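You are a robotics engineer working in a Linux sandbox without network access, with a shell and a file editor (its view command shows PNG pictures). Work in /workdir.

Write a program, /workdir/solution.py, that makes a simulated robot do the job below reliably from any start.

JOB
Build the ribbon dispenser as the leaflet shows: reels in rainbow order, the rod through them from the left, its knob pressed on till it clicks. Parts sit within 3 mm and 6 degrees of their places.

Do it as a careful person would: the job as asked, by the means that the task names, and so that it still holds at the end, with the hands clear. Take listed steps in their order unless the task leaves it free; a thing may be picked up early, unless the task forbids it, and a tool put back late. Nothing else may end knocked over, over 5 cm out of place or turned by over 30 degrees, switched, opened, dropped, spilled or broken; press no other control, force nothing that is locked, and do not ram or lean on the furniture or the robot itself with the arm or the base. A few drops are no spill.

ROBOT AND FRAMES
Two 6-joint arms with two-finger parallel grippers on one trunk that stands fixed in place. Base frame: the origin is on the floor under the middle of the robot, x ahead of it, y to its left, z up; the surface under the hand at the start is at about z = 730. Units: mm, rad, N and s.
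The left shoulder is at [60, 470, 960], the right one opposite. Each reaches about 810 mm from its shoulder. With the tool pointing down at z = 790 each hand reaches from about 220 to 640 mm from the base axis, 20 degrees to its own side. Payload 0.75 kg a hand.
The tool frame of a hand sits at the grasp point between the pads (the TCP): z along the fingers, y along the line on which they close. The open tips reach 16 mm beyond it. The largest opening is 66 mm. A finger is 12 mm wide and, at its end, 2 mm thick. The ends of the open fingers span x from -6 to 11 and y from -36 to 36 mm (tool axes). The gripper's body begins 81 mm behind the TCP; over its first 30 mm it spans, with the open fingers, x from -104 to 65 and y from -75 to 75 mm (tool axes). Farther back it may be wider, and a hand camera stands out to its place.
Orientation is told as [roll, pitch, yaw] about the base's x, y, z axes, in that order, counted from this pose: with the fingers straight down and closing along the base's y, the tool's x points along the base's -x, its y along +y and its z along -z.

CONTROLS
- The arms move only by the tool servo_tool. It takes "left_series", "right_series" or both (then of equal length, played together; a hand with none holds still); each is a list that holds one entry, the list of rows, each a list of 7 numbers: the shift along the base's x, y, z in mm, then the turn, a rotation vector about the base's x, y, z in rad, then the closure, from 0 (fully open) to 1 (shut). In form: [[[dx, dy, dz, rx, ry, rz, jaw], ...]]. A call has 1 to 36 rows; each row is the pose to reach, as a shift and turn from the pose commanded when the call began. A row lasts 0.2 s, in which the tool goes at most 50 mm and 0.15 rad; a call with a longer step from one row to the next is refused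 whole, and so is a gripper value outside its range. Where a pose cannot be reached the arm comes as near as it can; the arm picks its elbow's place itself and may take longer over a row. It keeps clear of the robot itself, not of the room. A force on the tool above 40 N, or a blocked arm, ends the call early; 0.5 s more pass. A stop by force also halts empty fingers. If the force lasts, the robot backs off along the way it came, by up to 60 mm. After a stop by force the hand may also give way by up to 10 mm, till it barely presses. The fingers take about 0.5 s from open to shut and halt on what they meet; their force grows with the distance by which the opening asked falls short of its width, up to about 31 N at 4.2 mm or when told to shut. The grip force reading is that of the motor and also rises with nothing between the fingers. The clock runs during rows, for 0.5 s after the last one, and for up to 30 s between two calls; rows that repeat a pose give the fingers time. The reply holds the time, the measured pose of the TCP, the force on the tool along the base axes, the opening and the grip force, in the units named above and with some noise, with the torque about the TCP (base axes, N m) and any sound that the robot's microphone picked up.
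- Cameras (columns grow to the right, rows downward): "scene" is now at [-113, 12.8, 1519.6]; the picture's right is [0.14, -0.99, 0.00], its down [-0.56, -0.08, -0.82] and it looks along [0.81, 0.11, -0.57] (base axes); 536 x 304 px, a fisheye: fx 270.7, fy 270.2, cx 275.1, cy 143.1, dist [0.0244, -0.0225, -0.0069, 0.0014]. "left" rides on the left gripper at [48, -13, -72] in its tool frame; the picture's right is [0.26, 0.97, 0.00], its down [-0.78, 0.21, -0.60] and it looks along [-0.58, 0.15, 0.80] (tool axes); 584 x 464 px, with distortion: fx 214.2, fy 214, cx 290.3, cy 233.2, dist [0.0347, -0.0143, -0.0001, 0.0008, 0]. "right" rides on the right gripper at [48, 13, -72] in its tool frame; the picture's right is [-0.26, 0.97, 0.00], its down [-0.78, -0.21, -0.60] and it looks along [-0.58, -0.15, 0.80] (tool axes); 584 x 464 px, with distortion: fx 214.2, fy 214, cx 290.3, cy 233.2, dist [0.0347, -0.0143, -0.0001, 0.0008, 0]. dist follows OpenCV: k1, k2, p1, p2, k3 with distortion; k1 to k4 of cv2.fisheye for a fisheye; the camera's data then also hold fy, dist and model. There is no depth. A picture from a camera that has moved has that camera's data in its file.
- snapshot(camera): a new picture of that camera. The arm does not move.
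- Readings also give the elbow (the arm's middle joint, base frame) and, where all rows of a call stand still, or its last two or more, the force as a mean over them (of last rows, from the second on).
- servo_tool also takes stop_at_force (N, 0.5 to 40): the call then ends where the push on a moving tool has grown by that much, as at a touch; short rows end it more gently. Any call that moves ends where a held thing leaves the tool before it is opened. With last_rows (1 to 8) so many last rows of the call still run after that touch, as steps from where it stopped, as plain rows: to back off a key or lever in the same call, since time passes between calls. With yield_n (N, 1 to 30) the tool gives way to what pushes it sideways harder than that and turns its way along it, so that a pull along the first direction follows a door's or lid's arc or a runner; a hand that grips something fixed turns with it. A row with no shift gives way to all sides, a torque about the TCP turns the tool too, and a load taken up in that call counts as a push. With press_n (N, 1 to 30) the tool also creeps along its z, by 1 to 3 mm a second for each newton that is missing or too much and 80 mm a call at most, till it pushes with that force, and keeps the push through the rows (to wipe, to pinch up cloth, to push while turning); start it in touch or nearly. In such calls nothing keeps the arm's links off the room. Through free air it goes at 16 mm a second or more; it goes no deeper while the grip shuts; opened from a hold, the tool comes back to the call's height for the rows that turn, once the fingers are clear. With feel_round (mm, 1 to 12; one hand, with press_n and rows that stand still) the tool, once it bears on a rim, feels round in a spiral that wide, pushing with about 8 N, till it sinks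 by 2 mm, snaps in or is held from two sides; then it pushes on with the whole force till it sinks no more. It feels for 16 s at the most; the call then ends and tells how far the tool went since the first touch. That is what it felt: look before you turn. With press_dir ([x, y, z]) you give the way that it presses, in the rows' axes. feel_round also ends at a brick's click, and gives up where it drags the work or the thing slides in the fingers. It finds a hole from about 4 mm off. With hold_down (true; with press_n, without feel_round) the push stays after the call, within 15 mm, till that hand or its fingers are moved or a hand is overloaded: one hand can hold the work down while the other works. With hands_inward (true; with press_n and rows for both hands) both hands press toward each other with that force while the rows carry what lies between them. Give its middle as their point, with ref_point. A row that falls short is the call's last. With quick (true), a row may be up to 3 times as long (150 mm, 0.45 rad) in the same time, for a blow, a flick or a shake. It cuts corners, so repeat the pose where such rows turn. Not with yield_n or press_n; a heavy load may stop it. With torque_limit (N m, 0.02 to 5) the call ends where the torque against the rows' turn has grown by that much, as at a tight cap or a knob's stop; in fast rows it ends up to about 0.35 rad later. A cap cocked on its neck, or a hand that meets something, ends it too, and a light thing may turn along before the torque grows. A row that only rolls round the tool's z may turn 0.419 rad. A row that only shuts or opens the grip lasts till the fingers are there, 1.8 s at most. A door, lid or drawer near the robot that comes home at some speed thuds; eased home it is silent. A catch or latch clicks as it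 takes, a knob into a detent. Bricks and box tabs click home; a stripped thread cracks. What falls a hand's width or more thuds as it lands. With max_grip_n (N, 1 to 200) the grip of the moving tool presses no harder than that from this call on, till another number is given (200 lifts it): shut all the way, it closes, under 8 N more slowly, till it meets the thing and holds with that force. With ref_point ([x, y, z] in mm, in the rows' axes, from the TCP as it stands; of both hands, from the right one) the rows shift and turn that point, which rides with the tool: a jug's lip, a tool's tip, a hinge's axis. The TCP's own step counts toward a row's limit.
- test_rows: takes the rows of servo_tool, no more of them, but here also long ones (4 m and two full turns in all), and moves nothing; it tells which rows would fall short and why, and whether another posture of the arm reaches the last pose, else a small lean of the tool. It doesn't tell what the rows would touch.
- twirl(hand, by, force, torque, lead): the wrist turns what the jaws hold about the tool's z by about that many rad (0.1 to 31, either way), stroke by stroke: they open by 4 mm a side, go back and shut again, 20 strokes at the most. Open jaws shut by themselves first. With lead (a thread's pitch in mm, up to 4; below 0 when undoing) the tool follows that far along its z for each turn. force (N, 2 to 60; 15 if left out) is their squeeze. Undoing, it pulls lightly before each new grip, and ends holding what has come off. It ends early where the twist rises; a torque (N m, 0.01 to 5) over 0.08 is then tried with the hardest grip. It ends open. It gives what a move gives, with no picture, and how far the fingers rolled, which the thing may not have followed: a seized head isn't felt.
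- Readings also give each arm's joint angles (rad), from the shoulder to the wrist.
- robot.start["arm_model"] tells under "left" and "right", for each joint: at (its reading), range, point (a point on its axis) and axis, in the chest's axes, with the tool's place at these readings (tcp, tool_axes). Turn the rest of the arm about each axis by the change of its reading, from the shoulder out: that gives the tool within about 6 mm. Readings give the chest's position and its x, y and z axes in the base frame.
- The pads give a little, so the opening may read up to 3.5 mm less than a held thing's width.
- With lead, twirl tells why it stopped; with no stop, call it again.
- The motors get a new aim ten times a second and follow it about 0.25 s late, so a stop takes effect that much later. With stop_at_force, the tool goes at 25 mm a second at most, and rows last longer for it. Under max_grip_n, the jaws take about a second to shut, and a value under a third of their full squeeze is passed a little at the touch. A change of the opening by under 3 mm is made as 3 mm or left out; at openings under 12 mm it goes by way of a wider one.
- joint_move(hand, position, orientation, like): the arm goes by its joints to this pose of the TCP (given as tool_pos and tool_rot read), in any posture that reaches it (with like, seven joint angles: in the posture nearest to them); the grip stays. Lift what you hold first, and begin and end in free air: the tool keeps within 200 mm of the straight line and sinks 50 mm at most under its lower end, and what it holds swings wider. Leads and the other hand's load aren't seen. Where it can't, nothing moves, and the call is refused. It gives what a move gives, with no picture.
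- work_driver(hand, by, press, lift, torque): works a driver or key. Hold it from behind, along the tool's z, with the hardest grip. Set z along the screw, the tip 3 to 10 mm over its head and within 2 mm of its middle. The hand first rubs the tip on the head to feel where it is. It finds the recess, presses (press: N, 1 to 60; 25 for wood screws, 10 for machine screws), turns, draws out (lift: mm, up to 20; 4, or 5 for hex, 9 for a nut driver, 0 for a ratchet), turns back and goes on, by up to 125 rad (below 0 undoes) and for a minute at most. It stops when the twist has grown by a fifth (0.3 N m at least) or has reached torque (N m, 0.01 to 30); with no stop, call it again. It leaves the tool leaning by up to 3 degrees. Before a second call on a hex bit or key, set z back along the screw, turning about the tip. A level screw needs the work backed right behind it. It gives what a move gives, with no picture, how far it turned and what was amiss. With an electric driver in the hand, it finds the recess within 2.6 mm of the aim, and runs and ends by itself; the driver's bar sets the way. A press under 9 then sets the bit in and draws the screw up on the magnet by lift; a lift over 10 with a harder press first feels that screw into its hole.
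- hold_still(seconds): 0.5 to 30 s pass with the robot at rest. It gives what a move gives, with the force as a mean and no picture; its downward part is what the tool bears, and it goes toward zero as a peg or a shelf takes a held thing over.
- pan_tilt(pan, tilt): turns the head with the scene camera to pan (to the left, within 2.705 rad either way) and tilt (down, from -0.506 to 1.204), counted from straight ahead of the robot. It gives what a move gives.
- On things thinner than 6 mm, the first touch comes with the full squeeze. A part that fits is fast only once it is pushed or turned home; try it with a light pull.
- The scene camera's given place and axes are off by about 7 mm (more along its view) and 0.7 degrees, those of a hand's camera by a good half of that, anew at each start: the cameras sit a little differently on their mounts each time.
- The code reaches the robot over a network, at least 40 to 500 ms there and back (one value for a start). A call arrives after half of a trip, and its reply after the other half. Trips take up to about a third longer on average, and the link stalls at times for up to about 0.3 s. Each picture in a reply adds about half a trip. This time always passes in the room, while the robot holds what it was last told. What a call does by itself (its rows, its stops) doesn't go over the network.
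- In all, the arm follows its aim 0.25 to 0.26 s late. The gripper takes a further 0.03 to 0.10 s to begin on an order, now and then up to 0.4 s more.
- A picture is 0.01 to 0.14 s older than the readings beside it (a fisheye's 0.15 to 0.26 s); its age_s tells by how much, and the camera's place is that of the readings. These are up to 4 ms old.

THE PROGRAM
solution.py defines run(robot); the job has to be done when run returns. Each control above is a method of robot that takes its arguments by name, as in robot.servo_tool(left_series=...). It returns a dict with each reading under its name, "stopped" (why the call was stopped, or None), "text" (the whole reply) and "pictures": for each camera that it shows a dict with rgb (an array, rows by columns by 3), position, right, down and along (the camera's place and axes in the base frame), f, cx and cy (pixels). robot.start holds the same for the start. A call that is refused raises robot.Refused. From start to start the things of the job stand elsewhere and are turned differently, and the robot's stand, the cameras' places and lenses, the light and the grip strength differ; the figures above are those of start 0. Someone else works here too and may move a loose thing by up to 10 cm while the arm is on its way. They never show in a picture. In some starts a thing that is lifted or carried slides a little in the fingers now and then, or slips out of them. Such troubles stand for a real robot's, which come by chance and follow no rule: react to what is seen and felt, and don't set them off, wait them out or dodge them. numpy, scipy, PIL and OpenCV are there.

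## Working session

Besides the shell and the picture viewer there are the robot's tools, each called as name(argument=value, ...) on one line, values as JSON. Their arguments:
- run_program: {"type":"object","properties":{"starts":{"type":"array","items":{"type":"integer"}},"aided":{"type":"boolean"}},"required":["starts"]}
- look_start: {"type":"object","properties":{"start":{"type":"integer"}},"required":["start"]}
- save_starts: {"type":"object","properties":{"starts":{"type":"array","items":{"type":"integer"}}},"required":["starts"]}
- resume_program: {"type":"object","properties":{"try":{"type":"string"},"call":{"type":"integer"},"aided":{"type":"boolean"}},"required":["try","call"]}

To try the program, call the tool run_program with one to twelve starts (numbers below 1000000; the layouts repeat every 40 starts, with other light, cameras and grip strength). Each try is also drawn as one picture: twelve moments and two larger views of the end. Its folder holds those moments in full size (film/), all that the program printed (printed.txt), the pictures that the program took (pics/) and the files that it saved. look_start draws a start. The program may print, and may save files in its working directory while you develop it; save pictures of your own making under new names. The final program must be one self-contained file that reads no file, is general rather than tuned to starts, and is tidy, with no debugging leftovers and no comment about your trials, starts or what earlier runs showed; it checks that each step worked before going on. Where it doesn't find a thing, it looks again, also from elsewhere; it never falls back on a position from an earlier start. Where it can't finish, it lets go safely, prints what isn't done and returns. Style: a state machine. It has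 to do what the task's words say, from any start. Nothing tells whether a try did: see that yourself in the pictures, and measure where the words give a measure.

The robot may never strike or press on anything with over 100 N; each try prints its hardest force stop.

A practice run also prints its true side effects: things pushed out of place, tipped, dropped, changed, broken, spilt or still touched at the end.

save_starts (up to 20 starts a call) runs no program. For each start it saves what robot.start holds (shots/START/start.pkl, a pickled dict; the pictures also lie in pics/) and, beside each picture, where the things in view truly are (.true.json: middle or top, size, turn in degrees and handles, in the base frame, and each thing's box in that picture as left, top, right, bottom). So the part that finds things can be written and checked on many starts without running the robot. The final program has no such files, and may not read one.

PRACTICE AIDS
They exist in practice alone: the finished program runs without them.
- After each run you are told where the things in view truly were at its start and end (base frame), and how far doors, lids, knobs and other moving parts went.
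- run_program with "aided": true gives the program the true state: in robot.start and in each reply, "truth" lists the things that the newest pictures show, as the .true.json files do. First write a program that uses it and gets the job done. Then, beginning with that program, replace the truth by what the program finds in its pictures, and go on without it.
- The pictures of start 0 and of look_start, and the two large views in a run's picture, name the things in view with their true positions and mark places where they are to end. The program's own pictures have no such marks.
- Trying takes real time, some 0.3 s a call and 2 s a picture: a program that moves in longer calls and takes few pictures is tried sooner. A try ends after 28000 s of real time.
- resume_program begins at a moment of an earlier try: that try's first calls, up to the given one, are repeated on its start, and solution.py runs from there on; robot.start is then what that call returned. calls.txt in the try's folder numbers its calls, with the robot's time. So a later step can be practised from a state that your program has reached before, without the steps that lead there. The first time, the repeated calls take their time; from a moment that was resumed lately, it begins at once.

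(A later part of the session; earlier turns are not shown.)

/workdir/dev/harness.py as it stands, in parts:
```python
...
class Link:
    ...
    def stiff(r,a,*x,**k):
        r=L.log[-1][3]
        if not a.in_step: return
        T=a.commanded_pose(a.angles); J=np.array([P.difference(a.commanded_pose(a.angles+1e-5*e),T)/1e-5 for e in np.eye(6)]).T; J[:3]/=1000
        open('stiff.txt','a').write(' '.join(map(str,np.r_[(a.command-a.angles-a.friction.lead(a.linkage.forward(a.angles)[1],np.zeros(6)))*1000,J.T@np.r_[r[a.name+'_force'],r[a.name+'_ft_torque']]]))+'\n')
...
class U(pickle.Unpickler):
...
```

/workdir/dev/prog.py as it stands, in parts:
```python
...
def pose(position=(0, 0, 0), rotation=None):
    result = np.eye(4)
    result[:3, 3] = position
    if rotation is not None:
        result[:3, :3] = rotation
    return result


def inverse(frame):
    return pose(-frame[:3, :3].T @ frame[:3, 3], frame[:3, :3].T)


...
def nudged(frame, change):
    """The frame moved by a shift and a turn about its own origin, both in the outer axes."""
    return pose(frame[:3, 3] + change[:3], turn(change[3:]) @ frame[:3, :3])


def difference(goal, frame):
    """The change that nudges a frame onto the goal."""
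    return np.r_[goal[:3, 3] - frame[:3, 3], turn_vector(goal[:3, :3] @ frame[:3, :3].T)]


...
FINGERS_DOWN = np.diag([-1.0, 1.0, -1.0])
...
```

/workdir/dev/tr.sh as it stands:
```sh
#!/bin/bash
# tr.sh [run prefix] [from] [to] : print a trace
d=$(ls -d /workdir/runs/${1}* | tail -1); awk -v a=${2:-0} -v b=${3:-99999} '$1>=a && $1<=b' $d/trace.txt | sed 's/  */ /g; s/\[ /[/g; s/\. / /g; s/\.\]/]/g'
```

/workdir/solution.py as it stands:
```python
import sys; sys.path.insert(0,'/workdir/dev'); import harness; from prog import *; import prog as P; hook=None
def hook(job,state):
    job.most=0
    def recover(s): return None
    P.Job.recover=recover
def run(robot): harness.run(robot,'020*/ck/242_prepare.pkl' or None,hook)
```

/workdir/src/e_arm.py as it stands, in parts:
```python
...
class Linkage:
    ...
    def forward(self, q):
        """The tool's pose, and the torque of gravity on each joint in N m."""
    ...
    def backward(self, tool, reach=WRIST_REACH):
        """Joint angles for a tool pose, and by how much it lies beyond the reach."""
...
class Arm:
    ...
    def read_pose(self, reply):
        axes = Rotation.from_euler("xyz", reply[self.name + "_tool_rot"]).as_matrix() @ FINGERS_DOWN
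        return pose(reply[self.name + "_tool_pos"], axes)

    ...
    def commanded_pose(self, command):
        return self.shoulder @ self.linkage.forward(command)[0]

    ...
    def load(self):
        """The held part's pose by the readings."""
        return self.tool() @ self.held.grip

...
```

```bash
cd /workdir/dev; ./tr.sh 024 253 | grep -v -e colour -e ' cam ' | sed 's/ sd \[.*//'
```

```text
253 550 move r 7 at [-127.3 -246.6 56 ] err [0.7 0.4 -0.1 -0.1 -0.1 -0.1] F [2 1 -3]
253 550 STATE review_grip knob
254 550 fit KNOB 11 0.38 [0.3 0 -0.2 0.1 -0.3 -0.1]
254 550 fit KNOB 19 0.67 [1.6 0.2 -2 0.3 0 -0.5]
254 550 STATE offer_knob knob
255 555 move r 19 at [-0.5 -130.6 79 ] err [0.4 -1 -0.5 0.2 0.1 -0.1] F [-4 -3 1]
256 555 fit BASE 110 0.70 [-0.1 0.1 0.1 0.1 0.3 0 ]
256 555 fit KNOB 19 0.69 [0 0.1 -0.2 -0 -0.5 0.1]
256 555 fit KNOB 19 0.69 [0.1 0.1 -0.3 -0 -0.8 0 ]
256 555 fit ROD 9 0.45 [0.2 1.2 0 -0 0 0.1]
256 555 STATE back_rod knob
258 566 move l 46 at [-1.2 142.6 50.7] err [-0.2 0.6 -0.1 0.2 0.1 0.2] F [-2 2 2]
259 566 fit ROD 20 0.50 [-0.5 -1.6 0.1 0 -0 0 ]
260 569 move l 5 at [-1.9 122.5 50.3] err [-0.9 0.6 -0.6 0 0 0.2] F [-4 2 1]
261 570 move l 1 at [-1.9 122.5 50.3] err [-0.9 0.6 -0.6 0 0 0.2] F [-4 3 2]
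262 571 move l 1 at [-1.3 122.2 50.9] err [-0.3 0.2 0.1 -0 -0.1 0.2] F [-2 3 2]
264 573 move l 3 at [-0.7 117.8 50.3] err [0.3 0.8 -0.5 -0.1 -0.2 0.1] F [-4 2 2]
265 574 move l 1 at [0.2 117.4 52 ] err [1.2 0.4 1.2 -0.2 -0.2 -0.1] F [0 0 -1]
266 575 move l 1 at [-0.4 117.5 50.4] err [0.6 0.5 -0.5 0.2 -0.2 0.3] F [3 -2 0]
266 575 STATE set_knob knob
267 577 move r 7 at [-0.2 -125.1 52.1] err [2.2 0.1 2.2 0.1 -0.7 -0.3] F [-1 0 2]
268 578 move r 1 at [-0.5 -125.2 51.1] err [1.8 -0.1 1.2 0 -0.6 -0.3] F [-2 -1 0]
269 579 move r 1 at [-0.5 -125.2 51.1] err [1.8 -0.1 1.2 0 -0.6 -0.3] F [-1 -1 1]
270 579 fit KNOB 22 0.76 [-0 -0.1 -0.1 0.1 -0.3 -0.2]
270 579 fit KNOB 22 0.76 [-0 -0 -0.2 0.1 -0.5 -0.2]
271 581 move r 4 at [-2.8 -114.6 49 ] err [-0.4 -1.1 -0.8 0.1 0.1 -0.2] F [-2 -2 1]
271 581 aim short 1.0 beside 0.8 trim [0.2 0 0.5 -0.1 0 0.1]
272 583 move r 4 at [-3.2 -114 49.5] err [-1 -0.4 -0.7 -0.1 0.2 -0.1] F [-3 -2 1]
272 583 aim short 0.4 beside 0.9 trim [0.7 0 0.6 0 0 0.1]
273 584 move r 4 at [-1.2 -113.8 49.4] err [0.4 -0.3 -0.9 -0 -0 0.1] F [-3 -2 1]
273 584 aim short 0.3 beside 1.2 trim [0 0 0.8 0 0 0 ]
274 586 move r 4 at [-3.6 -114.7 48.8] err [-1.2 -1.1 -1.7 0 0.3 -0.1] F [-3 -2 2]
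274 586 aim short 1.1 beside 1.5 trim [0.7 0 1.4 0 0 0.1]
275 588 move r 4 at [-2.4 -100.9 50 ] err [-0.8 0.1 -1.1 -0 0 -0.3] F [-3 -2 2]
275 588 aim short -0.1 beside 0.2 trim [0.7 0 1.3 0 0 0.2]
275 588 STATE press_knob knob
276 589 force 4 [array([2 , 0.1, 2.5]), array([0.8, 0.1, 0.9])]
277 591 force 8 [array([1.6, 0.5, 1.7]), array([1.2, 0.5, 0.7])]
278 592 force 11 [array([0.4, -0.2, 1.4]), array([0.4, 1.4, 0.7])]
279 594 force 13 [array([1.2, -0.2, 1.5]), array([0.4, 1.2, 0.5])]
280 596 SOUND ['heard: snap']
280 596 force 15 [array([0.4, -0.3, 1.5]), array([-0.3, 2 , 0.5])]
281 598 STATE tug_knob knob
282 600 move l 5 at [0.8 138 50.9] err [0.5 -0.7 0.2 0 -0 0.2] F [5 -3 -2]
284 611 move l 49 at [-169.4 465.6 252.6] err [0.2 1.3 0.3 0.1 -0.2 0.4] F [4 0 0]
285 613 press r err [0.3 -3.1 -1.8 -0.2 0 -0 ] want [0 -3 0] F [1 2 2]
285 613 tug [0.3 -3 -1.7]
287 616 move r 2 at [-1.5 -98.9 51.1] err [-0.3 0.7 -0.5 -0.1 -0.1 -0 ] F [1 1 -1]
289 618 move r 1 at [-1.9 -100.4 50.6] err [-0.7 -0.8 -1.1 -0.3 0.1 0.1] F [-1 1 0]
291 621 move r 1 at [-1.9 -100.4 50.6] err [-0.7 -0.8 -1.1 -0.3 0.1 -0 ] F [-2 0 0]
291 621 STATE release knob
293 624 jaw r 38 38.0
294 626 move r 9 at [-6.8 -125.2 92.5] err [-0.2 0.5 -1 -0.1 -0 -0.1] F [4 2 -3]
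294 626 STATE check knob
295 626 fit KNOB 25 0.59 [-0.4 -0.4 -0.9 0.8 0 -0.1]
295 626 STATE choose knob
295 626 STATE inspect knob
296 634 move r 31 at [-53.7 -31.9 116.3] err [0.2 -0.4 0.7 -0.1 0.2 0 ] F [1 1 1]
298 638 move r 13 at [-64.1 58.7 103.4] err [0.8 0.2 -0.3 0.1 0.2 0 ] F [-3 -6 0]
299 638 fit BASE 453 0.71 [0.1 -0.1 0.1 -0 -0.7 -0.1]
299 638 fit CHEEK 106 0.73 [-0.2 -0.7 -0.1 -0.1 0.1 -0.1]
299 638 fit CHEEK 112 0.63 [0.3 0.1 0.2 0.1 -0.4 -0.1]
299 638 fit REELS["red"] 81 0.60 [-0.7 0.2 0.1 -0.7 0 -0.3]
299 638 fit REELS["orange"] 53 0.51 [-0.5 0.5 -0 -0.6 -0 -0.2]
299 638 fit REELS["yellow"] 75 0.45 [-0.7 0.1 0 -0.4 0 -0.4]
299 638 fit REELS["green"] 61 0.60 [-0.7 -0.1 0.2 -0.7 0 -0.2]
299 638 fit REELS["blue"] 60 0.65 [-0.6 0 0.4 -1 0 -0.5]
299 638 fit REELS["purple"] 63 0.54 [-0 -0 -0.5 -0.7 -0 -0.5]
299 638 fit ROD 24 0.58 [0.2 0.1 0.1 -0 -0 0.3]
299 638 fit KNOB 3 0.41 [0 -0.1 0.1 0 0 -0 ]
299 638 STATE choose knob
299 638 STATE prepare tie rail
299 638 STATE take tie rail
300 646 move r 27 at [-108.6 5.7 70 ] err [1.1 0.8 0.2 0 0 -0.2] F [3 4 -2]
301 646 fit RAIL 162 0.77 [0.3 0.2 0 -0.2 -0.3 -0.1]
302 649 move r 8 at [-110 12.7 20.2] err [-1 -1.2 -0.4 -0.2 0.1 -0.1] F [-3 -3 1]
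303 650 move r 1 at [-109.5 13.3 20.8] err [-0.5 -0.7 0.2 -0.1 0 -0.1] F [-2 -3 2]
304 650 fit RAIL 134 0.68 [0 -0 -0 -0.1 -0.5 -0 ]
305 651 jaw r 0 20.9
306 651 fit RAIL 127 0.72 [-0.3 0.1 -0 -0 -0.5 -0.2]
307 654 move r 7 at [-109.5 13.6 55.9] err [0.1 0.4 0.1 0.2 -0.1 -0.1] F [0 0 -3]
307 654 STATE review_grip tie rail
308 654 fit RAIL 125 0.72 [0.1 0 0 -0.1 -0.1 0 ]
308 654 fit RAIL 125 0.72 [0.1 -0 0.1 -0.1 -0.1 0 ]
308 654 STATE fit_rail tie rail
309 660 move r 25 at [-1.2 -18.7 124.5] err [-0.5 1 0.7 -0 0.2 -0.1] F [0 0 2]
310 660 fit BASE 135 0.73 [-0 0 -0.1 0 0.1 0 ]
310 660 fit RAIL 96 0.66 [0 0 -0.1 -0.3 0.1 0.1]
310 660 fit RAIL 98 0.68 [-0.4 0 -0 -0.2 0.2 0.1]
311 662 move r 4 at [0.1 -20.8 114.6] err [0.4 -0.5 -1.2 -0.4 0.2 0.2] F [7 6 -1]
312 663 move r 1 at [0 -20.3 115.9] err [0.3 -0.1 0.1 -0 -0 0.2] F [7 5 -1]
313 663 fit RAIL 96 0.67 [-0.1 0 -0.1 -0.2 -0 0 ]
313 663 fit RAIL 95 0.68 [-0.1 0 -0.2 -0.3 0 0.1]
314 665 move r 3 at [0.2 -22.7 110 ] err [0.5 -2.4 -3.2 -0.4 -0.2 0.1] F [-3 -3 2]
314 665 aim short -3.3 beside 2.6 trim [-0.3 1.5 0 0.3 0.1 0 ]
315 667 move r 5 at [-1.6 -19.2 111.3] err [-1 -0.4 -1.8 -0.1 0.1 -0.1] F [0 0 1]
315 667 aim short -1.8 beside 1.7 trim [0.4 0.9 0 0.2 0 0 ]
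316 669 move r 4 at [-0.8 -20.2 110.9] err [-0.9 -0.8 -2.2 -0.3 0.1 0.2] F [0 0 2]
316 669 aim short -2.3 beside 0.5 trim [0.8 0.8 0 0.3 -0 0 ]
317 670 move r 2 at [-0.6 -19.8 104.9] err [-1.1 -0.3 -1.2 -0 0.3 0.2] F [0 0 1]
317 670 aim short -1.2 beside 0.7 trim [1 0.5 0 0.1 -0.2 0 ]
318 670 fit RAIL 95 0.66 [0 0 0.1 0.3 0.4 -0.1]
318 670 fit RAIL 97 0.68 [-0 0 0.1 0.4 0.5 -0.1]
318 670 rail [-0.9 -0.4 -2 -0.1 -0.2 0.1]
319 672 move r 1 at [2.5 -17.2 110.3] err [1.7 2.5 4.6 0.3 -0.5 -0.1] F [-4 -3 -1]
319 672 aim short 4.7 beside 4.3 trim [1 0.5 0 0.1 -0.2 0 ]
320 674 move r 5 at [2.4 -18.2 104.5] err [1.7 0.8 2.1 0.2 -0.4 -0.4] F [-2 -1 2]
320 674 aim short 2.2 beside 3.3 trim [-0.8 -0.3 0 -0.1 0.1 0 ]
321 675 press r err [3 0.7 3.6 0.5 -0.4 -0.5] want [-0 -0 -3] F [4 3 13]
322 675 fit RAIL 56 0.39 [-0 -0.2 -0 0.7 -0.2 0.2]
322 675 fit RAIL 92 0.66 [-0.3 -0.1 -0.9 -0.5 -2.7 0.4]
322 675 rail 5.349608065375151 3.356526285445591
322 675 PRINT the rail has not gone onto both pegs
322 675 STATE finish tie rail
323 677 jaw r 34.9 35.0
324 680 move r 8 at [0 -28 132.9] err [1.4 0.7 2.5 0.3 -0.5 -0.1] F [4 3 -1]
326 690 move r 46 at [-172 -359.8 253.3] err [-1.1 0.1 -1.2 -0.2 -0 0.3] F [3 1 0]
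326 690 STATE report tie rail
326 690 PRINT not done: tie rail
326 690 END real 185 s
```

```bash
cd /workdir/dev; export OMP_NUM_THREADS=1 OPENBLAS_NUM_THREADS=1; cat > t18.py <<'E'
from lib import *
np.set_printoptions(precision=1,suppress=True,linewidth=200)
import harness
run=glob.glob('/workdir/runs/024*')[0]
job,st,n0=pickle.load(open(glob.glob(run+'/ck/*fit_rail*')[0],'rb')); a=job.arm
print(a.friction.weights*1000)
L=pickle.load(open(run+'/log.pkl','rb')); C=a.commanded_pose(a.command); q0=None
for n,name,k,r in L:
    if n>n0 and name=='servo_tool' and n<323:
        rows=np.array(k['right_series'][0]); Cs=[nudged(C,x[:6]) for x in rows]; C=Cs[-1]
        cs=np.array([a.linkage.backward(inverse(a.shoulder)@c,700)[0] for c in Cs]); q=a.linkage.backward(inverse(a.shoulder)@a.read_pose(r),700)[0]
        if q0 is None: q0=q; print(q, a.linkage.forward(q)[1])
        print(n,len(rows),'c',(cs[-1]-q0)*1000,'q',(q-q0)*1000,'c-q',(cs[-1]-q)*1000,r['right_force'],r['right_tool_pos'])
S=np.loadtxt(run+'/stiff.txt'); 
for j in range(6):
    k=np.polyfit(S[:,6+j],S[:,j],1); print(j,k,-1000/k[0],np.std(S[:,j]-np.polyval(k,S[:,6+j])),np.std(S[:,j]))
E
python3 t18.py; rm -f trace.txt
```

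```text
[[  0.    0.    2.5   0. ]
 [ -1.9  -1.9   5.5   0.8]
 [ -1.3   0.2   2.5   0.7]
 [ -0.2  -9.6   3.6   0.3]
 [ -4.  -13.2   1.4   0. ]
 [  0.3   0.    3.7   0. ]]
[ 0.7  0.9  0.8  0.1  1.3 -0.8] [ 0.  13.6  5.6 -0.1  0.1  0. ]
309 26 c [ -3.  -13.5  12.1   2.1 -14.2  -7.8] q [0. 0. 0. 0. 0. 0.] c-q [ -3.  -13.5  12.1   2.1 -14.2  -7.8] [0.0, 0.5, 1.5] [497.0, -63.8, 860.2]
311 5 c [ -17.6  -75.1  102.4   49.  -108.6  -45.2] q [-14.8 -23.4  84.3  41.9 -90.2 -42. ] c-q [ -2.8 -51.7  18.    7.1 -18.4  -3.2] [7.4, 6.2, -0.6] [498.1, -65.3, 850.5]
312 2 c [ -15.4  -78.7  105.3   49.6 -110.9  -42.3] q [ -14.8  -30.9   96.3   45.5 -101.7  -43. ] c-q [ -0.6 -47.8   9.    4.1  -9.2   0.6] [6.7, 5.3, -1.1] [497.8, -64.9, 851.5]
314 4 c [ -15.4  -42.   113.8   39.8 -122.4  -45.9] q [ -14.9  -31.3  114.1   36.4 -119.   -44.3] c-q [ -0.5 -10.7  -0.3   3.4  -3.4  -1.6] [-3.2, -2.9, 1.5] [498.1, -67.2, 846.2]
315 6 c [ -10.9  -39.8  110.5   52.9 -122.7  -46.3] q [ -12.8  -29.4  109.1   48.3 -116.8  -39.5] c-q [  1.9 -10.4   1.5   4.6  -5.9  -6.9] [-0.1, 0.1, 1.1] [496.4, -64.1, 847.0]
316 5 c [ -17.   -39.7  110.1   42.7 -123.   -46.9] q [ -13.8  -28.5  106.5   43.3 -114.2  -44.2] c-q [ -3.2 -11.1   3.6  -0.7  -8.7  -2.8] [0.1, -0.1, 2.3] [497.4, -65.2, 847.1]
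317 3 c [ -17.5  -32.2  119.9   52.7 -141.3  -51.4] q [ -16.   -20.5  115.3   52.8 -131.4  -52.6] c-q [ -1.5 -11.7   4.6  -0.   -9.9   1.2] [-0.3, 0.3, 1.1] [497.5, -64.9, 840.3]
319 2 c [ -19.8  -49.8  104.4   58.1 -142.1  -46.2] q [ -16.4  -19.7   95.3   52.2 -126.6  -45.6] c-q [ -3.4 -30.2   9.1   5.9 -15.5  -0.6] [-4.3, -3.4, -1.2] [500.9, -62.4, 846.2]
320 6 c [ -0.6   2.3  43.5   5.6 -83.  -12.3] q [ -4.1  11.2  48.9   7.7 -82.  -10.6] c-q [ 3.5 -8.9 -5.5 -2.1 -1.  -1.7] [-1.9, -0.8, 2.0] [500.3, -63.2, 840.2]
321 6 c [ -1.6  13.1  71.5   6.6 -90.2 -23.3] q [ -5.1  13.5  51.5   9.6 -85.3 -12.9] c-q [  3.5  -0.4  20.1  -3.   -4.9 -10.4] [4.4, 2.9, 12.8] [500.3, -63.6, 838.1]
0 [-2.2 -0.3] 456.8317486286752 3.411048771454671 3.4849374066365915
1 [-4.2  5.7] 237.7614376217168 12.015563139233477 13.184324490560236
2 [-4.7 -0.9] 212.50783933691338 5.590846644087899 8.083594055586012
3 [ 7.9 -1.1] -127.38547153418607 5.499920098615232 5.594385986455887
4 [1.  1.8] -955.8108715461088 5.092719251210899 5.1420274105202886
5 [ 3.9 -0. ] -256.98538737347485 5.667581758608482 5.66879089161135
```

```bash
cd /workdir/dev; export OMP_NUM_THREADS=1 OPENBLAS_NUM_THREADS=1; cat > t18.py <<'E'
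from lib import *
np.set_printoptions(precision=1,suppress=True,linewidth=200)
import harness
run=glob.glob('/workdir/runs/024*')[0]
job,st,n0=pickle.load(open(sorted(glob.glob(run+'/ck/*take*'))[-1],'rb')); a=job.arm
L=pickle.load(open(run+'/log.pkl','rb')); C=a.commanded_pose(a.command); q0=None
for n,name,k,r in L:
    if n>n0 and name=='servo_tool' and n<323:
        rows=np.array(k['right_series'][0]); Cs=[nudged(C,x[:6]) for x in rows]; C=Cs[-1]
        cs=np.array([a.linkage.backward(inverse(a.shoulder)@c,700)[0] for c in Cs]); q=np.delete(r['right_joint angles'],2)
        if q0 is None: q0=q
        T=a.commanded_pose(q); J=np.array([difference(a.commanded_pose(q+1e-5*e),T)/1e-5 for e in np.eye(6)]).T; J[:3]/=1000
        print(n,len(rows),'dq',((q-q0)*1000).round().astype(int),'c-q',((cs[-1]-q)*1000).round().astype(int),'tau',-J.T@np.r_[r['right_force'],r['right_ft_torque']],'q3 %.2f'%q[2],r['t']); q0=q
        if n==319: print(r['text'][-900:], rows)
E
python3 t18.py; rm -f trace.txt
```

```text
300 28 dq [0 0 0 0 0 0] c-q [ -2 -43  12   4 -10  -6] tau [-0.   0.1  1.5 -0.   1.1  0. ] q3 1.36 645.7
302 9 dq [ 14 108 -21  -3 -85   7] c-q [  2  -8 -10   3  -8   1] tau [-0.2 -0.6 -1.5  0.  -1.   0. ] q3 1.34 648.6
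303 2 dq [ 0  0 -2  0  0  0] c-q [ 0 -7 -9  6 -6 -7] tau [ 0.2  0.1 -1.   0.1 -0.8  0. ] q3 1.33 649.7
305 2 dq [0 0 0 0 0 0] c-q [ 0 -7 -9  6 -6 -7] tau [ 0.1  0.1 -0.6  0.  -0.6 -0. ] q3 1.33 651.3
307 8 dq [  0 -67  -3  -7  66  13] c-q [  0 -40  -8  -4   0   2] tau [-0.4 -1.5 -0.8 -0.1 -0.  -0. ] q3 1.33 653.8
309 26 dq [-195  140 -512   23  423 -449] c-q [ -4 -15  16   2 -16  -8] tau [-0.2  0.8  0.4 -0.1 -0.  -0. ] q3 0.82 660.2
311 5 dq [-16 -23  84  42 -88 -42] c-q [ -2 -53  22   7 -22  -3] tau [ 0.2  0.6  2.2 -0.   1.8  0. ] q3 0.90 662.3
312 2 dq [  0  -8  12   3 -12  -2] c-q [  0 -49  13   5 -12   2] tau [ 0.4  0.1  1.7  0.1  1.5 -0. ] q3 0.92 663.3
314 4 dq [  0   0  19  -9 -19  -1] c-q [  0 -12   3   4  -5  -1] tau [-0.   0.4 -0.7  0.1 -0.8  0. ] q3 0.94 665.2
315 6 dq [ 3  1 -5 11  2  5] c-q [  1 -11   4   6  -7  -6] tau [-0.1  0.6  0.3  0.  -0.1  0. ] q3 0.93 667.1
316 5 dq [-1  2 -3 -4  3 -4] c-q [ -4 -13   7   0 -10  -3] tau [ 0.1  1.2  0.6 -0.  -0.1 -0. ] q3 0.93 668.7
317 3 dq [ -2   7   8   9 -16  -8] c-q [ -2 -12   9   1 -13   1] tau [-0.3  0.5  0.2 -0.1 -0.1  0. ] q3 0.94 670.0
319 2 dq [  0   0 -17   0   2   7] c-q [ -4 -30  10   6 -15  -1] tau [-0.2 -1.3 -1.8  0.  -1.  -0. ] q3 0.92 671.7
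t: 671.7
left_tool_pos: [330.2, 410.8, 990.3]
left_tool_rot: [0.002, -0.004, 0.005]
left_force: [3.6, -0.1, 0.2]
left_ft_torque: [-0.06, -0.07, 0.01]
left_gripper_width: 0.0
left_finger_force: 24.3
left_joint angles: [0.216, -0.243, 0.0, 2.068, -0.003, 1.314, 0.222]
left_elbow: [46.0, 472.9, 1266.0]
right_tool_pos: [500.9, -62.4, 846.2]
right_tool_rot: [-0.021, -0.253, 1.48]
right_force: [-4.3, -3.4, -1.2]
right_ft_torque: [0.06, -0.04, -0.02]
right_gripper_width: 20.9
right_finger_force: 31.3
right_joint angles: [0.693, 0.876, 0.0, 0.918, 0.178, 1.157, -0.841]
right_elbow: [267.1, -297.9, 1106.0]
right joints allow a turn about the tool's z of: [3.84, -2.094]
chest position: [0.1, -0.0, 960.1]
chest axes: [[1.0, 0.0, 0.0], [0.0, 1.0, 0.0], [0.0, 0.0, 1.0]]
head pan, tilt: [0.134, 0.606] [[ 5.   3.6 16.   0.  -0.  -0.   1. ]
 [ 5.   3.6 16.   0.  -0.  -0.   1. ]]
320 6 dq [ 12  33 -51 -45  47  36] c-q [  3 -11   0  -1  -3  -3] tau [-0.4  0.9  0.1 -0.3 -0.4 -0. ] q3 0.87 673.5
321 6 dq [-2  0  9  3 -7 -5] c-q [ 4  0 19 -3 -4 -9] tau [ 0.6  8.2  5.4 -0.2  1.3 -0.1] q3 0.88 675.4
```

```bash
cd /workdir/dev; export OMP_NUM_THREADS=1 OPENBLAS_NUM_THREADS=1; cat > t19.py <<'E'
from lib import *
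np.set_printoptions(precision=1,suppress=True,linewidth=200)
import harness
def load(runid):
    run=glob.glob(f'/workdir/runs/{runid}*')[0]; L=pickle.load(open(run+'/log.pkl','rb')); out=[]
    cks={}
    for f in sorted(glob.glob(run+'/ck/*')):
        cks[int(os.path.basename(f)[:3])]=f
    C={}; ok={}; last={}; arms=None
    for n,name,k,r in L:
        if n-1 in cks:
            job=harness.U(open(cks[n-1],'rb')).load()[0]; arms={a.name:a for a in job.bench.arms}
            for h,a in arms.items(): C[h]=a.commanded_pose(a.command); ok[h]=a.in_step; last[h]=a.angles
        if name=='joint_move':
            h=k['hand']; C[h]=pose(k['position'],Rotation.from_euler('xyz',k['orientation']).as_matrix()@FINGERS_DOWN); ok[h]=True
        if name=='servo_tool':
            for h,a in arms.items():
                if h+'_series' in k:
                    rows=np.array(k[h+'_series'][0]); Cs=[C[h]]+[nudged(C[h],x[:6]) for x in rows]; C[h]=Cs[-1]
                    if r['stopped']: ok[h]=False
                    cs=np.array([a.linkage.backward(inverse(a.shoulder)@c,700)[0] for c in Cs]); q=np.delete(r[h+'_joint angles'],2)
                    if ok[h]: out.append(dict(n=n,h=h,cs=cs,q0=last[h],q=q,F=np.array(r[h+'_force']),load=a.linkage.forward(q)[1],sense=a.linkage.sense,t=r['t'],T=a.read_pose(r),C=C[h],sh=a.shoulder))
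        for h in last:
            if h+'_joint angles' in r: last[h]=np.delete(r[h+'_joint angles'],2)
    return out
if __name__=='__main__':
    D=load('018')+load('020')+load('024'); pickle.dump(D,open('arm.pkl','wb')); print(len(D))
    rows=[]
    for d in D:
        cs=d['cs']; 
        if len(cs)<7 or d['h']!='right': continue
        v=cs[-1]-cs[-6]
        if abs(v[1])<.008 or abs(v[2])<.008: continue
        rows.append((np.sign(v[1]),np.sign(v[2]),d['q'][2],d['load'][1],d['load'][2],*(1000*(cs[-1]-d['q'])[[1,2,4]]),np.sign(v[4]),d['n'],*d['F']))
    for r in sorted(rows): print(np.array(r))
E
python3 t19.py; rm -f trace.txt
```

```text
233
[ -1.   -1.    0.8  13.6   5.5 -43.1  -8.8   3.9   1.  210.    0.9   1.3  -2.3]
[ -1.   -1.    0.9  13.5   5.6 -43.5  -5.6   1.2   1.  324.    4.    2.9  -1. ]
[ -1.   -1.    0.9  13.6   5.5 -39.5 -18.6   3.1   1.   59.    0.3   1.8  -2.6]
[ -1.   -1.    1.1  13.2   5.3 -47.4  -2.6  -6.1   1.  164.    1.    0.9  -3.6]
[ -1.   -1.    1.2  12.7   5.1 -42.   -3.    0.5   1.  201.    2.1   0.3  -3. ]
[ -1.   -1.    1.3  12.4   4.9 -38.8  -9.4  -0.5   1.  107.    4.5   0.4  -2.7]
[ -1.   -1.    1.3  12.4   5.  -40.1  -8.2  -0.1   1.  307.   -0.5   0.5  -3. ]
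[ -1.   -1.    1.6  10.9   4.6 -34.6  -9.9  -0.7   1.  145.    0.4   0.5  -2.8]
[ -1.   -1.    1.8   9.8   4.1 -32.6  -8.9   4.9   1.  127.   -0.7   0.3  -2.9]
[ -1.    1.    0.9  13.7   5.6 -45.1   2.7  -0.5   1.  137.    3.    4.1  -2.4]
[ -1.    1.    1.   13.4   5.6 -43.4   1.3  -4.3   1.  155.    2.2   2.5  -2.3]
[ -1.    1.    1.   13.5   5.6 -42.6   2.4   0.6   1.  118.    7.2   4.3  -2.5]
[ -1.    1.    1.4  12.2   5.1 -42.5  11.8 -10.5  -1.  300.    3.2   4.3  -1.5]
[ -1.    1.    1.6  11.1   4.9 -35.9   2.4  -7.3  -1.   13.    3.2   2.   -1.4]
[ -1.    1.    1.7  10.9   4.7 -36.8   2.8   0.9   1.  294.    3.9   1.7  -2.7]
[ -1.    1.    1.7   7.6   5.5 -27.4   5.7 -10.   -1.  212.    4.6   1.5   1.7]
[ -1.    1.    1.9   6.2   5.5 -25.9   5.3  -4.5  -1.  325.    4.1   1.    1.6]
[ -1.    1.    2.    5.3   5.4 -20.4   0.5   3.6   1.   74.    3.6   0.7   0.2]
[ -1.    1.    2.1   5.    5.4 -21.5   3.8  -7.4  -1.   18.    3.1   1.1   2.3]
[ -1.    1.    2.1   5.    5.4 -20.3   2.9  -1.5  -1.  213.    3.1   1.2   1.3]
[ -1.    1.    2.1   5.    5.4 -20.8   5.   -5.7  -1.  326.    2.8   1.2   0.4]
[  1.   -1.    0.8  13.8   5.8 -11.3  -9.9  -1.6   1.  129.   -6.1  -4.1  -0.5]
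[  1.   -1.    0.8  13.8   5.7 -13.8  -1.   -5.9   1.  298.   -2.9  -5.8   0.4]
[  1.   -1.    0.9  13.7   5.6 -10.8   0.2  -3.4   1.  320.   -1.9  -0.8   2. ]
[  1.   -1.    1.1  13.2   5.2  -9.9  -4.6  -6.4  -1.  159.   -4.8  -1.4   1.5]
[ 1.  -1.   1.1 12.3  5.6 -9.8 -6.7 -8.5 -1.  52.  -2.7 -3.5 -0.1]
[ 1.  -1.   1.2 12.7  5.1 -3.  -1.4 -5.4  1.  68.  -4.6 -4.1  5.7]
[ 1.  -1.   1.2 12.1  4.9 -8.7 -9.7  4.1  1.  15.  -3.9 -3.7  1. ]
[  1.   -1.    1.3  12.5   4.7  -6.  -15.7  -1.2  -1.  101.   -4.9  -1.4   1.6]
[  1.   -1.    1.3  12.5   4.8  -7.8  -9.9  -8.1  -1.  302.   -2.8  -3.3   0.8]
[ 1.  -1.   1.3 12.3  4.9 -7.3 -9.4  0.3 -1.  99.  -3.6 -0.1  1.1]
[  1.   -1.    1.4  11.8   5.1  -6.8 -14.    5.    1.   11.   -3.3  -3.3  -0.1]
[  1.   -1.    1.4  11.9   4.9  -8.2 -13.2  -4.1  -1.   98.   -4.8  -1.1   0.9]
[  1.   -1.    1.6  10.1   5.   -8.5 -10.1  -2.1  -1.    5.   -2.   -3.2  -0.4]
[  1.   -1.    1.6  11.    4.3  -7.9  -6.4  -9.6  -1.  141.   -3.9  -1.3   2.1]
[  1.   -1.    1.7  11.1   4.6  -9.4  -7.2  -4.6   1.  255.   -4.5  -2.9   0.8]
[  1.   -1.    1.9  10.    3.8  -6.6  -8.6  -5.6  -1.  123.   -2.7   0.2   2.1]
[  1.   -1.    2.2   7.9   2.8  -5.9  -4.8  -8.7  -1.  247.   -2.   -1.6   1.5]
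[  1.   -1.    2.3   7.9   2.4  -4.2  -7.4  -1.2  -1.  247.   -2.7  -0.9   2. ]
[  1.    1.    0.8  14.    5.7 -12.2   6.9 -12.   -1.  130.    0.4   1.1   2.4]
[  1.    1.    0.8  13.6   5.6 -14.6  15.8 -15.6  -1.  309.    0.    0.5   1.5]
[  1.    1.    0.8  14.1   5.6 -10.    3.7 -14.9  -1.  133.   -1.8  -2.6   3.4]
[  1.    1.    0.9  13.6   5.4  -9.6   3.4  -8.   -1.  203.    0.2   0.3   2.1]
[  1.    1.    0.9  13.6   5.6  -0.   19.2  -3.6   1.  321.    4.4   2.9  12.8]
[  1.    1.    0.9  13.7   5.6  -9.2   2.2  -9.8  -1.  166.    0.5   0.5   2. ]
[  1.    1.    0.9  14.    5.7 -10.4   5.  -10.9  -1.  109.    0.7   0.4   0.9]
[  1.    1.    0.9  13.7   5.3  -6.9  -2.8   0.8  -1.  206.   -1.8  -1.9   2.8]
[ 1.   1.   0.9 13.5  5.5 -8.   1.4 -6.6 -1.  53.  -0.1  0.3  1.4]
[  1.    1.    0.9  13.7   5.6 -11.7   4.9  -9.1  -1.  147.    0.    0.6   1.8]
[  1.    1.    0.9  13.5   5.6 -10.9   4.2  -7.1  -1.  315.   -0.1   0.1   1.1]
[  1.    1.    0.9  13.8   5.5 -11.5   9.9 -14.3  -1.  151.    0.5  -0.1   1.9]
[  1.    1.    1.   13.3   5.4  -9.6  -0.4  -5.   -1.  186.   -1.2  -0.3   0.2]
[  1.    1.    1.1  13.    5.3 -10.1   1.6  -5.   -1.  157.    0.3  -0.6   0.8]
[  1.    1.    1.2  12.7   5.2 -12.6   5.4  -9.7  -1.  195.   -0.5  -0.5   1.2]
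[  1.    1.    1.2  12.7   4.9 -11.3   6.9 -10.9  -1.  197.    1.2   0.4   1.7]
[ 1.   1.   1.2 12.6  5.3 -6.3 -1.  -8.4 -1.  61.   0.2  0.6  1.5]
[  1.    1.    1.6  10.7   4.7  -6.1   2.2  -3.8  -1.  139.    0.1   0.5   1.9]
[  1.    1.    1.7  10.1   4.5  -8.    6.4 -12.   -1.  177.    1.    0.    1.8]
[  1.    1.    1.9   9.5   4.3   0.6  -8.    1.7  -1.  120.    0.8  -1.    1.8]
[  1.    1.    2.3   7.4   3.1  -2.8   2.7  -1.1  -1.  245.    0.9   0.8   1.9]
```

```bash
cd /workdir; ls; ls dev src; wc -l src/*; cat dev/mk.sh; cat dev/k6.py
```

```text
dev
pics
runs
shots
solution.py
src
start0
v
dev:
__pycache__
arm.pkl
base0.py
crop.py
ed.py
em.py
ex2.py
ex3.py
ex4.py
fing.pkl
fing.py
fr.py
harness.py
k1.py
k2.py
k3.py
k4.py
k5.py
k6.py
kin0.py
lib.py
loc0.py
loc5.pkl
loc5b.pkl
mk.sh
mont.py
ov.py
prog.py
refine.py
so.py
so2.py
sweep.py
t1.py
t10.py
t11.py
t12.py
t13.py
t14.py
t15.py
t16.py
t17.py
t18.py
t19.py
t2.py
t3.py
t4.py
t5.py
t6.py
t7.py
t8.py
t9.py
tr.sh
u.py

src:
a_geometry.py
b_model.py
c_vision.py
d_search.py
e_arm.py
f_parts.py
g_bench.py
h_job.py
   96 src/a_geometry.py
  182 src/b_model.py
  285 src/c_vision.py
  164 src/d_search.py
  336 src/e_arm.py
  207 src/f_parts.py
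  226 src/g_bench.py
  494 src/h_job.py
 1990 total
#!/bin/bash
# mk.sh [checkpoint glob] [hook file] : dev build;   mk.sh final : clean build
cd /workdir; cat src/[a-y]_*.py > dev/prog.py; python3 -m py_compile dev/prog.py || exit 1
if [ "$1" = final ]; then cp dev/prog.py solution.py; exit; fi
{ echo "import sys; sys.path.insert(0,'/workdir/dev'); import harness; from prog import *; import prog as P; hook=None"; [ -n "$2" ] && cat dev/$2; echo "def run(robot): harness.run(robot,'$1' or None,hook)"; } > solution.py
def hook(job,state):
    job.most=0
    def recover(s): return None
    P.Job.recover=recover
```

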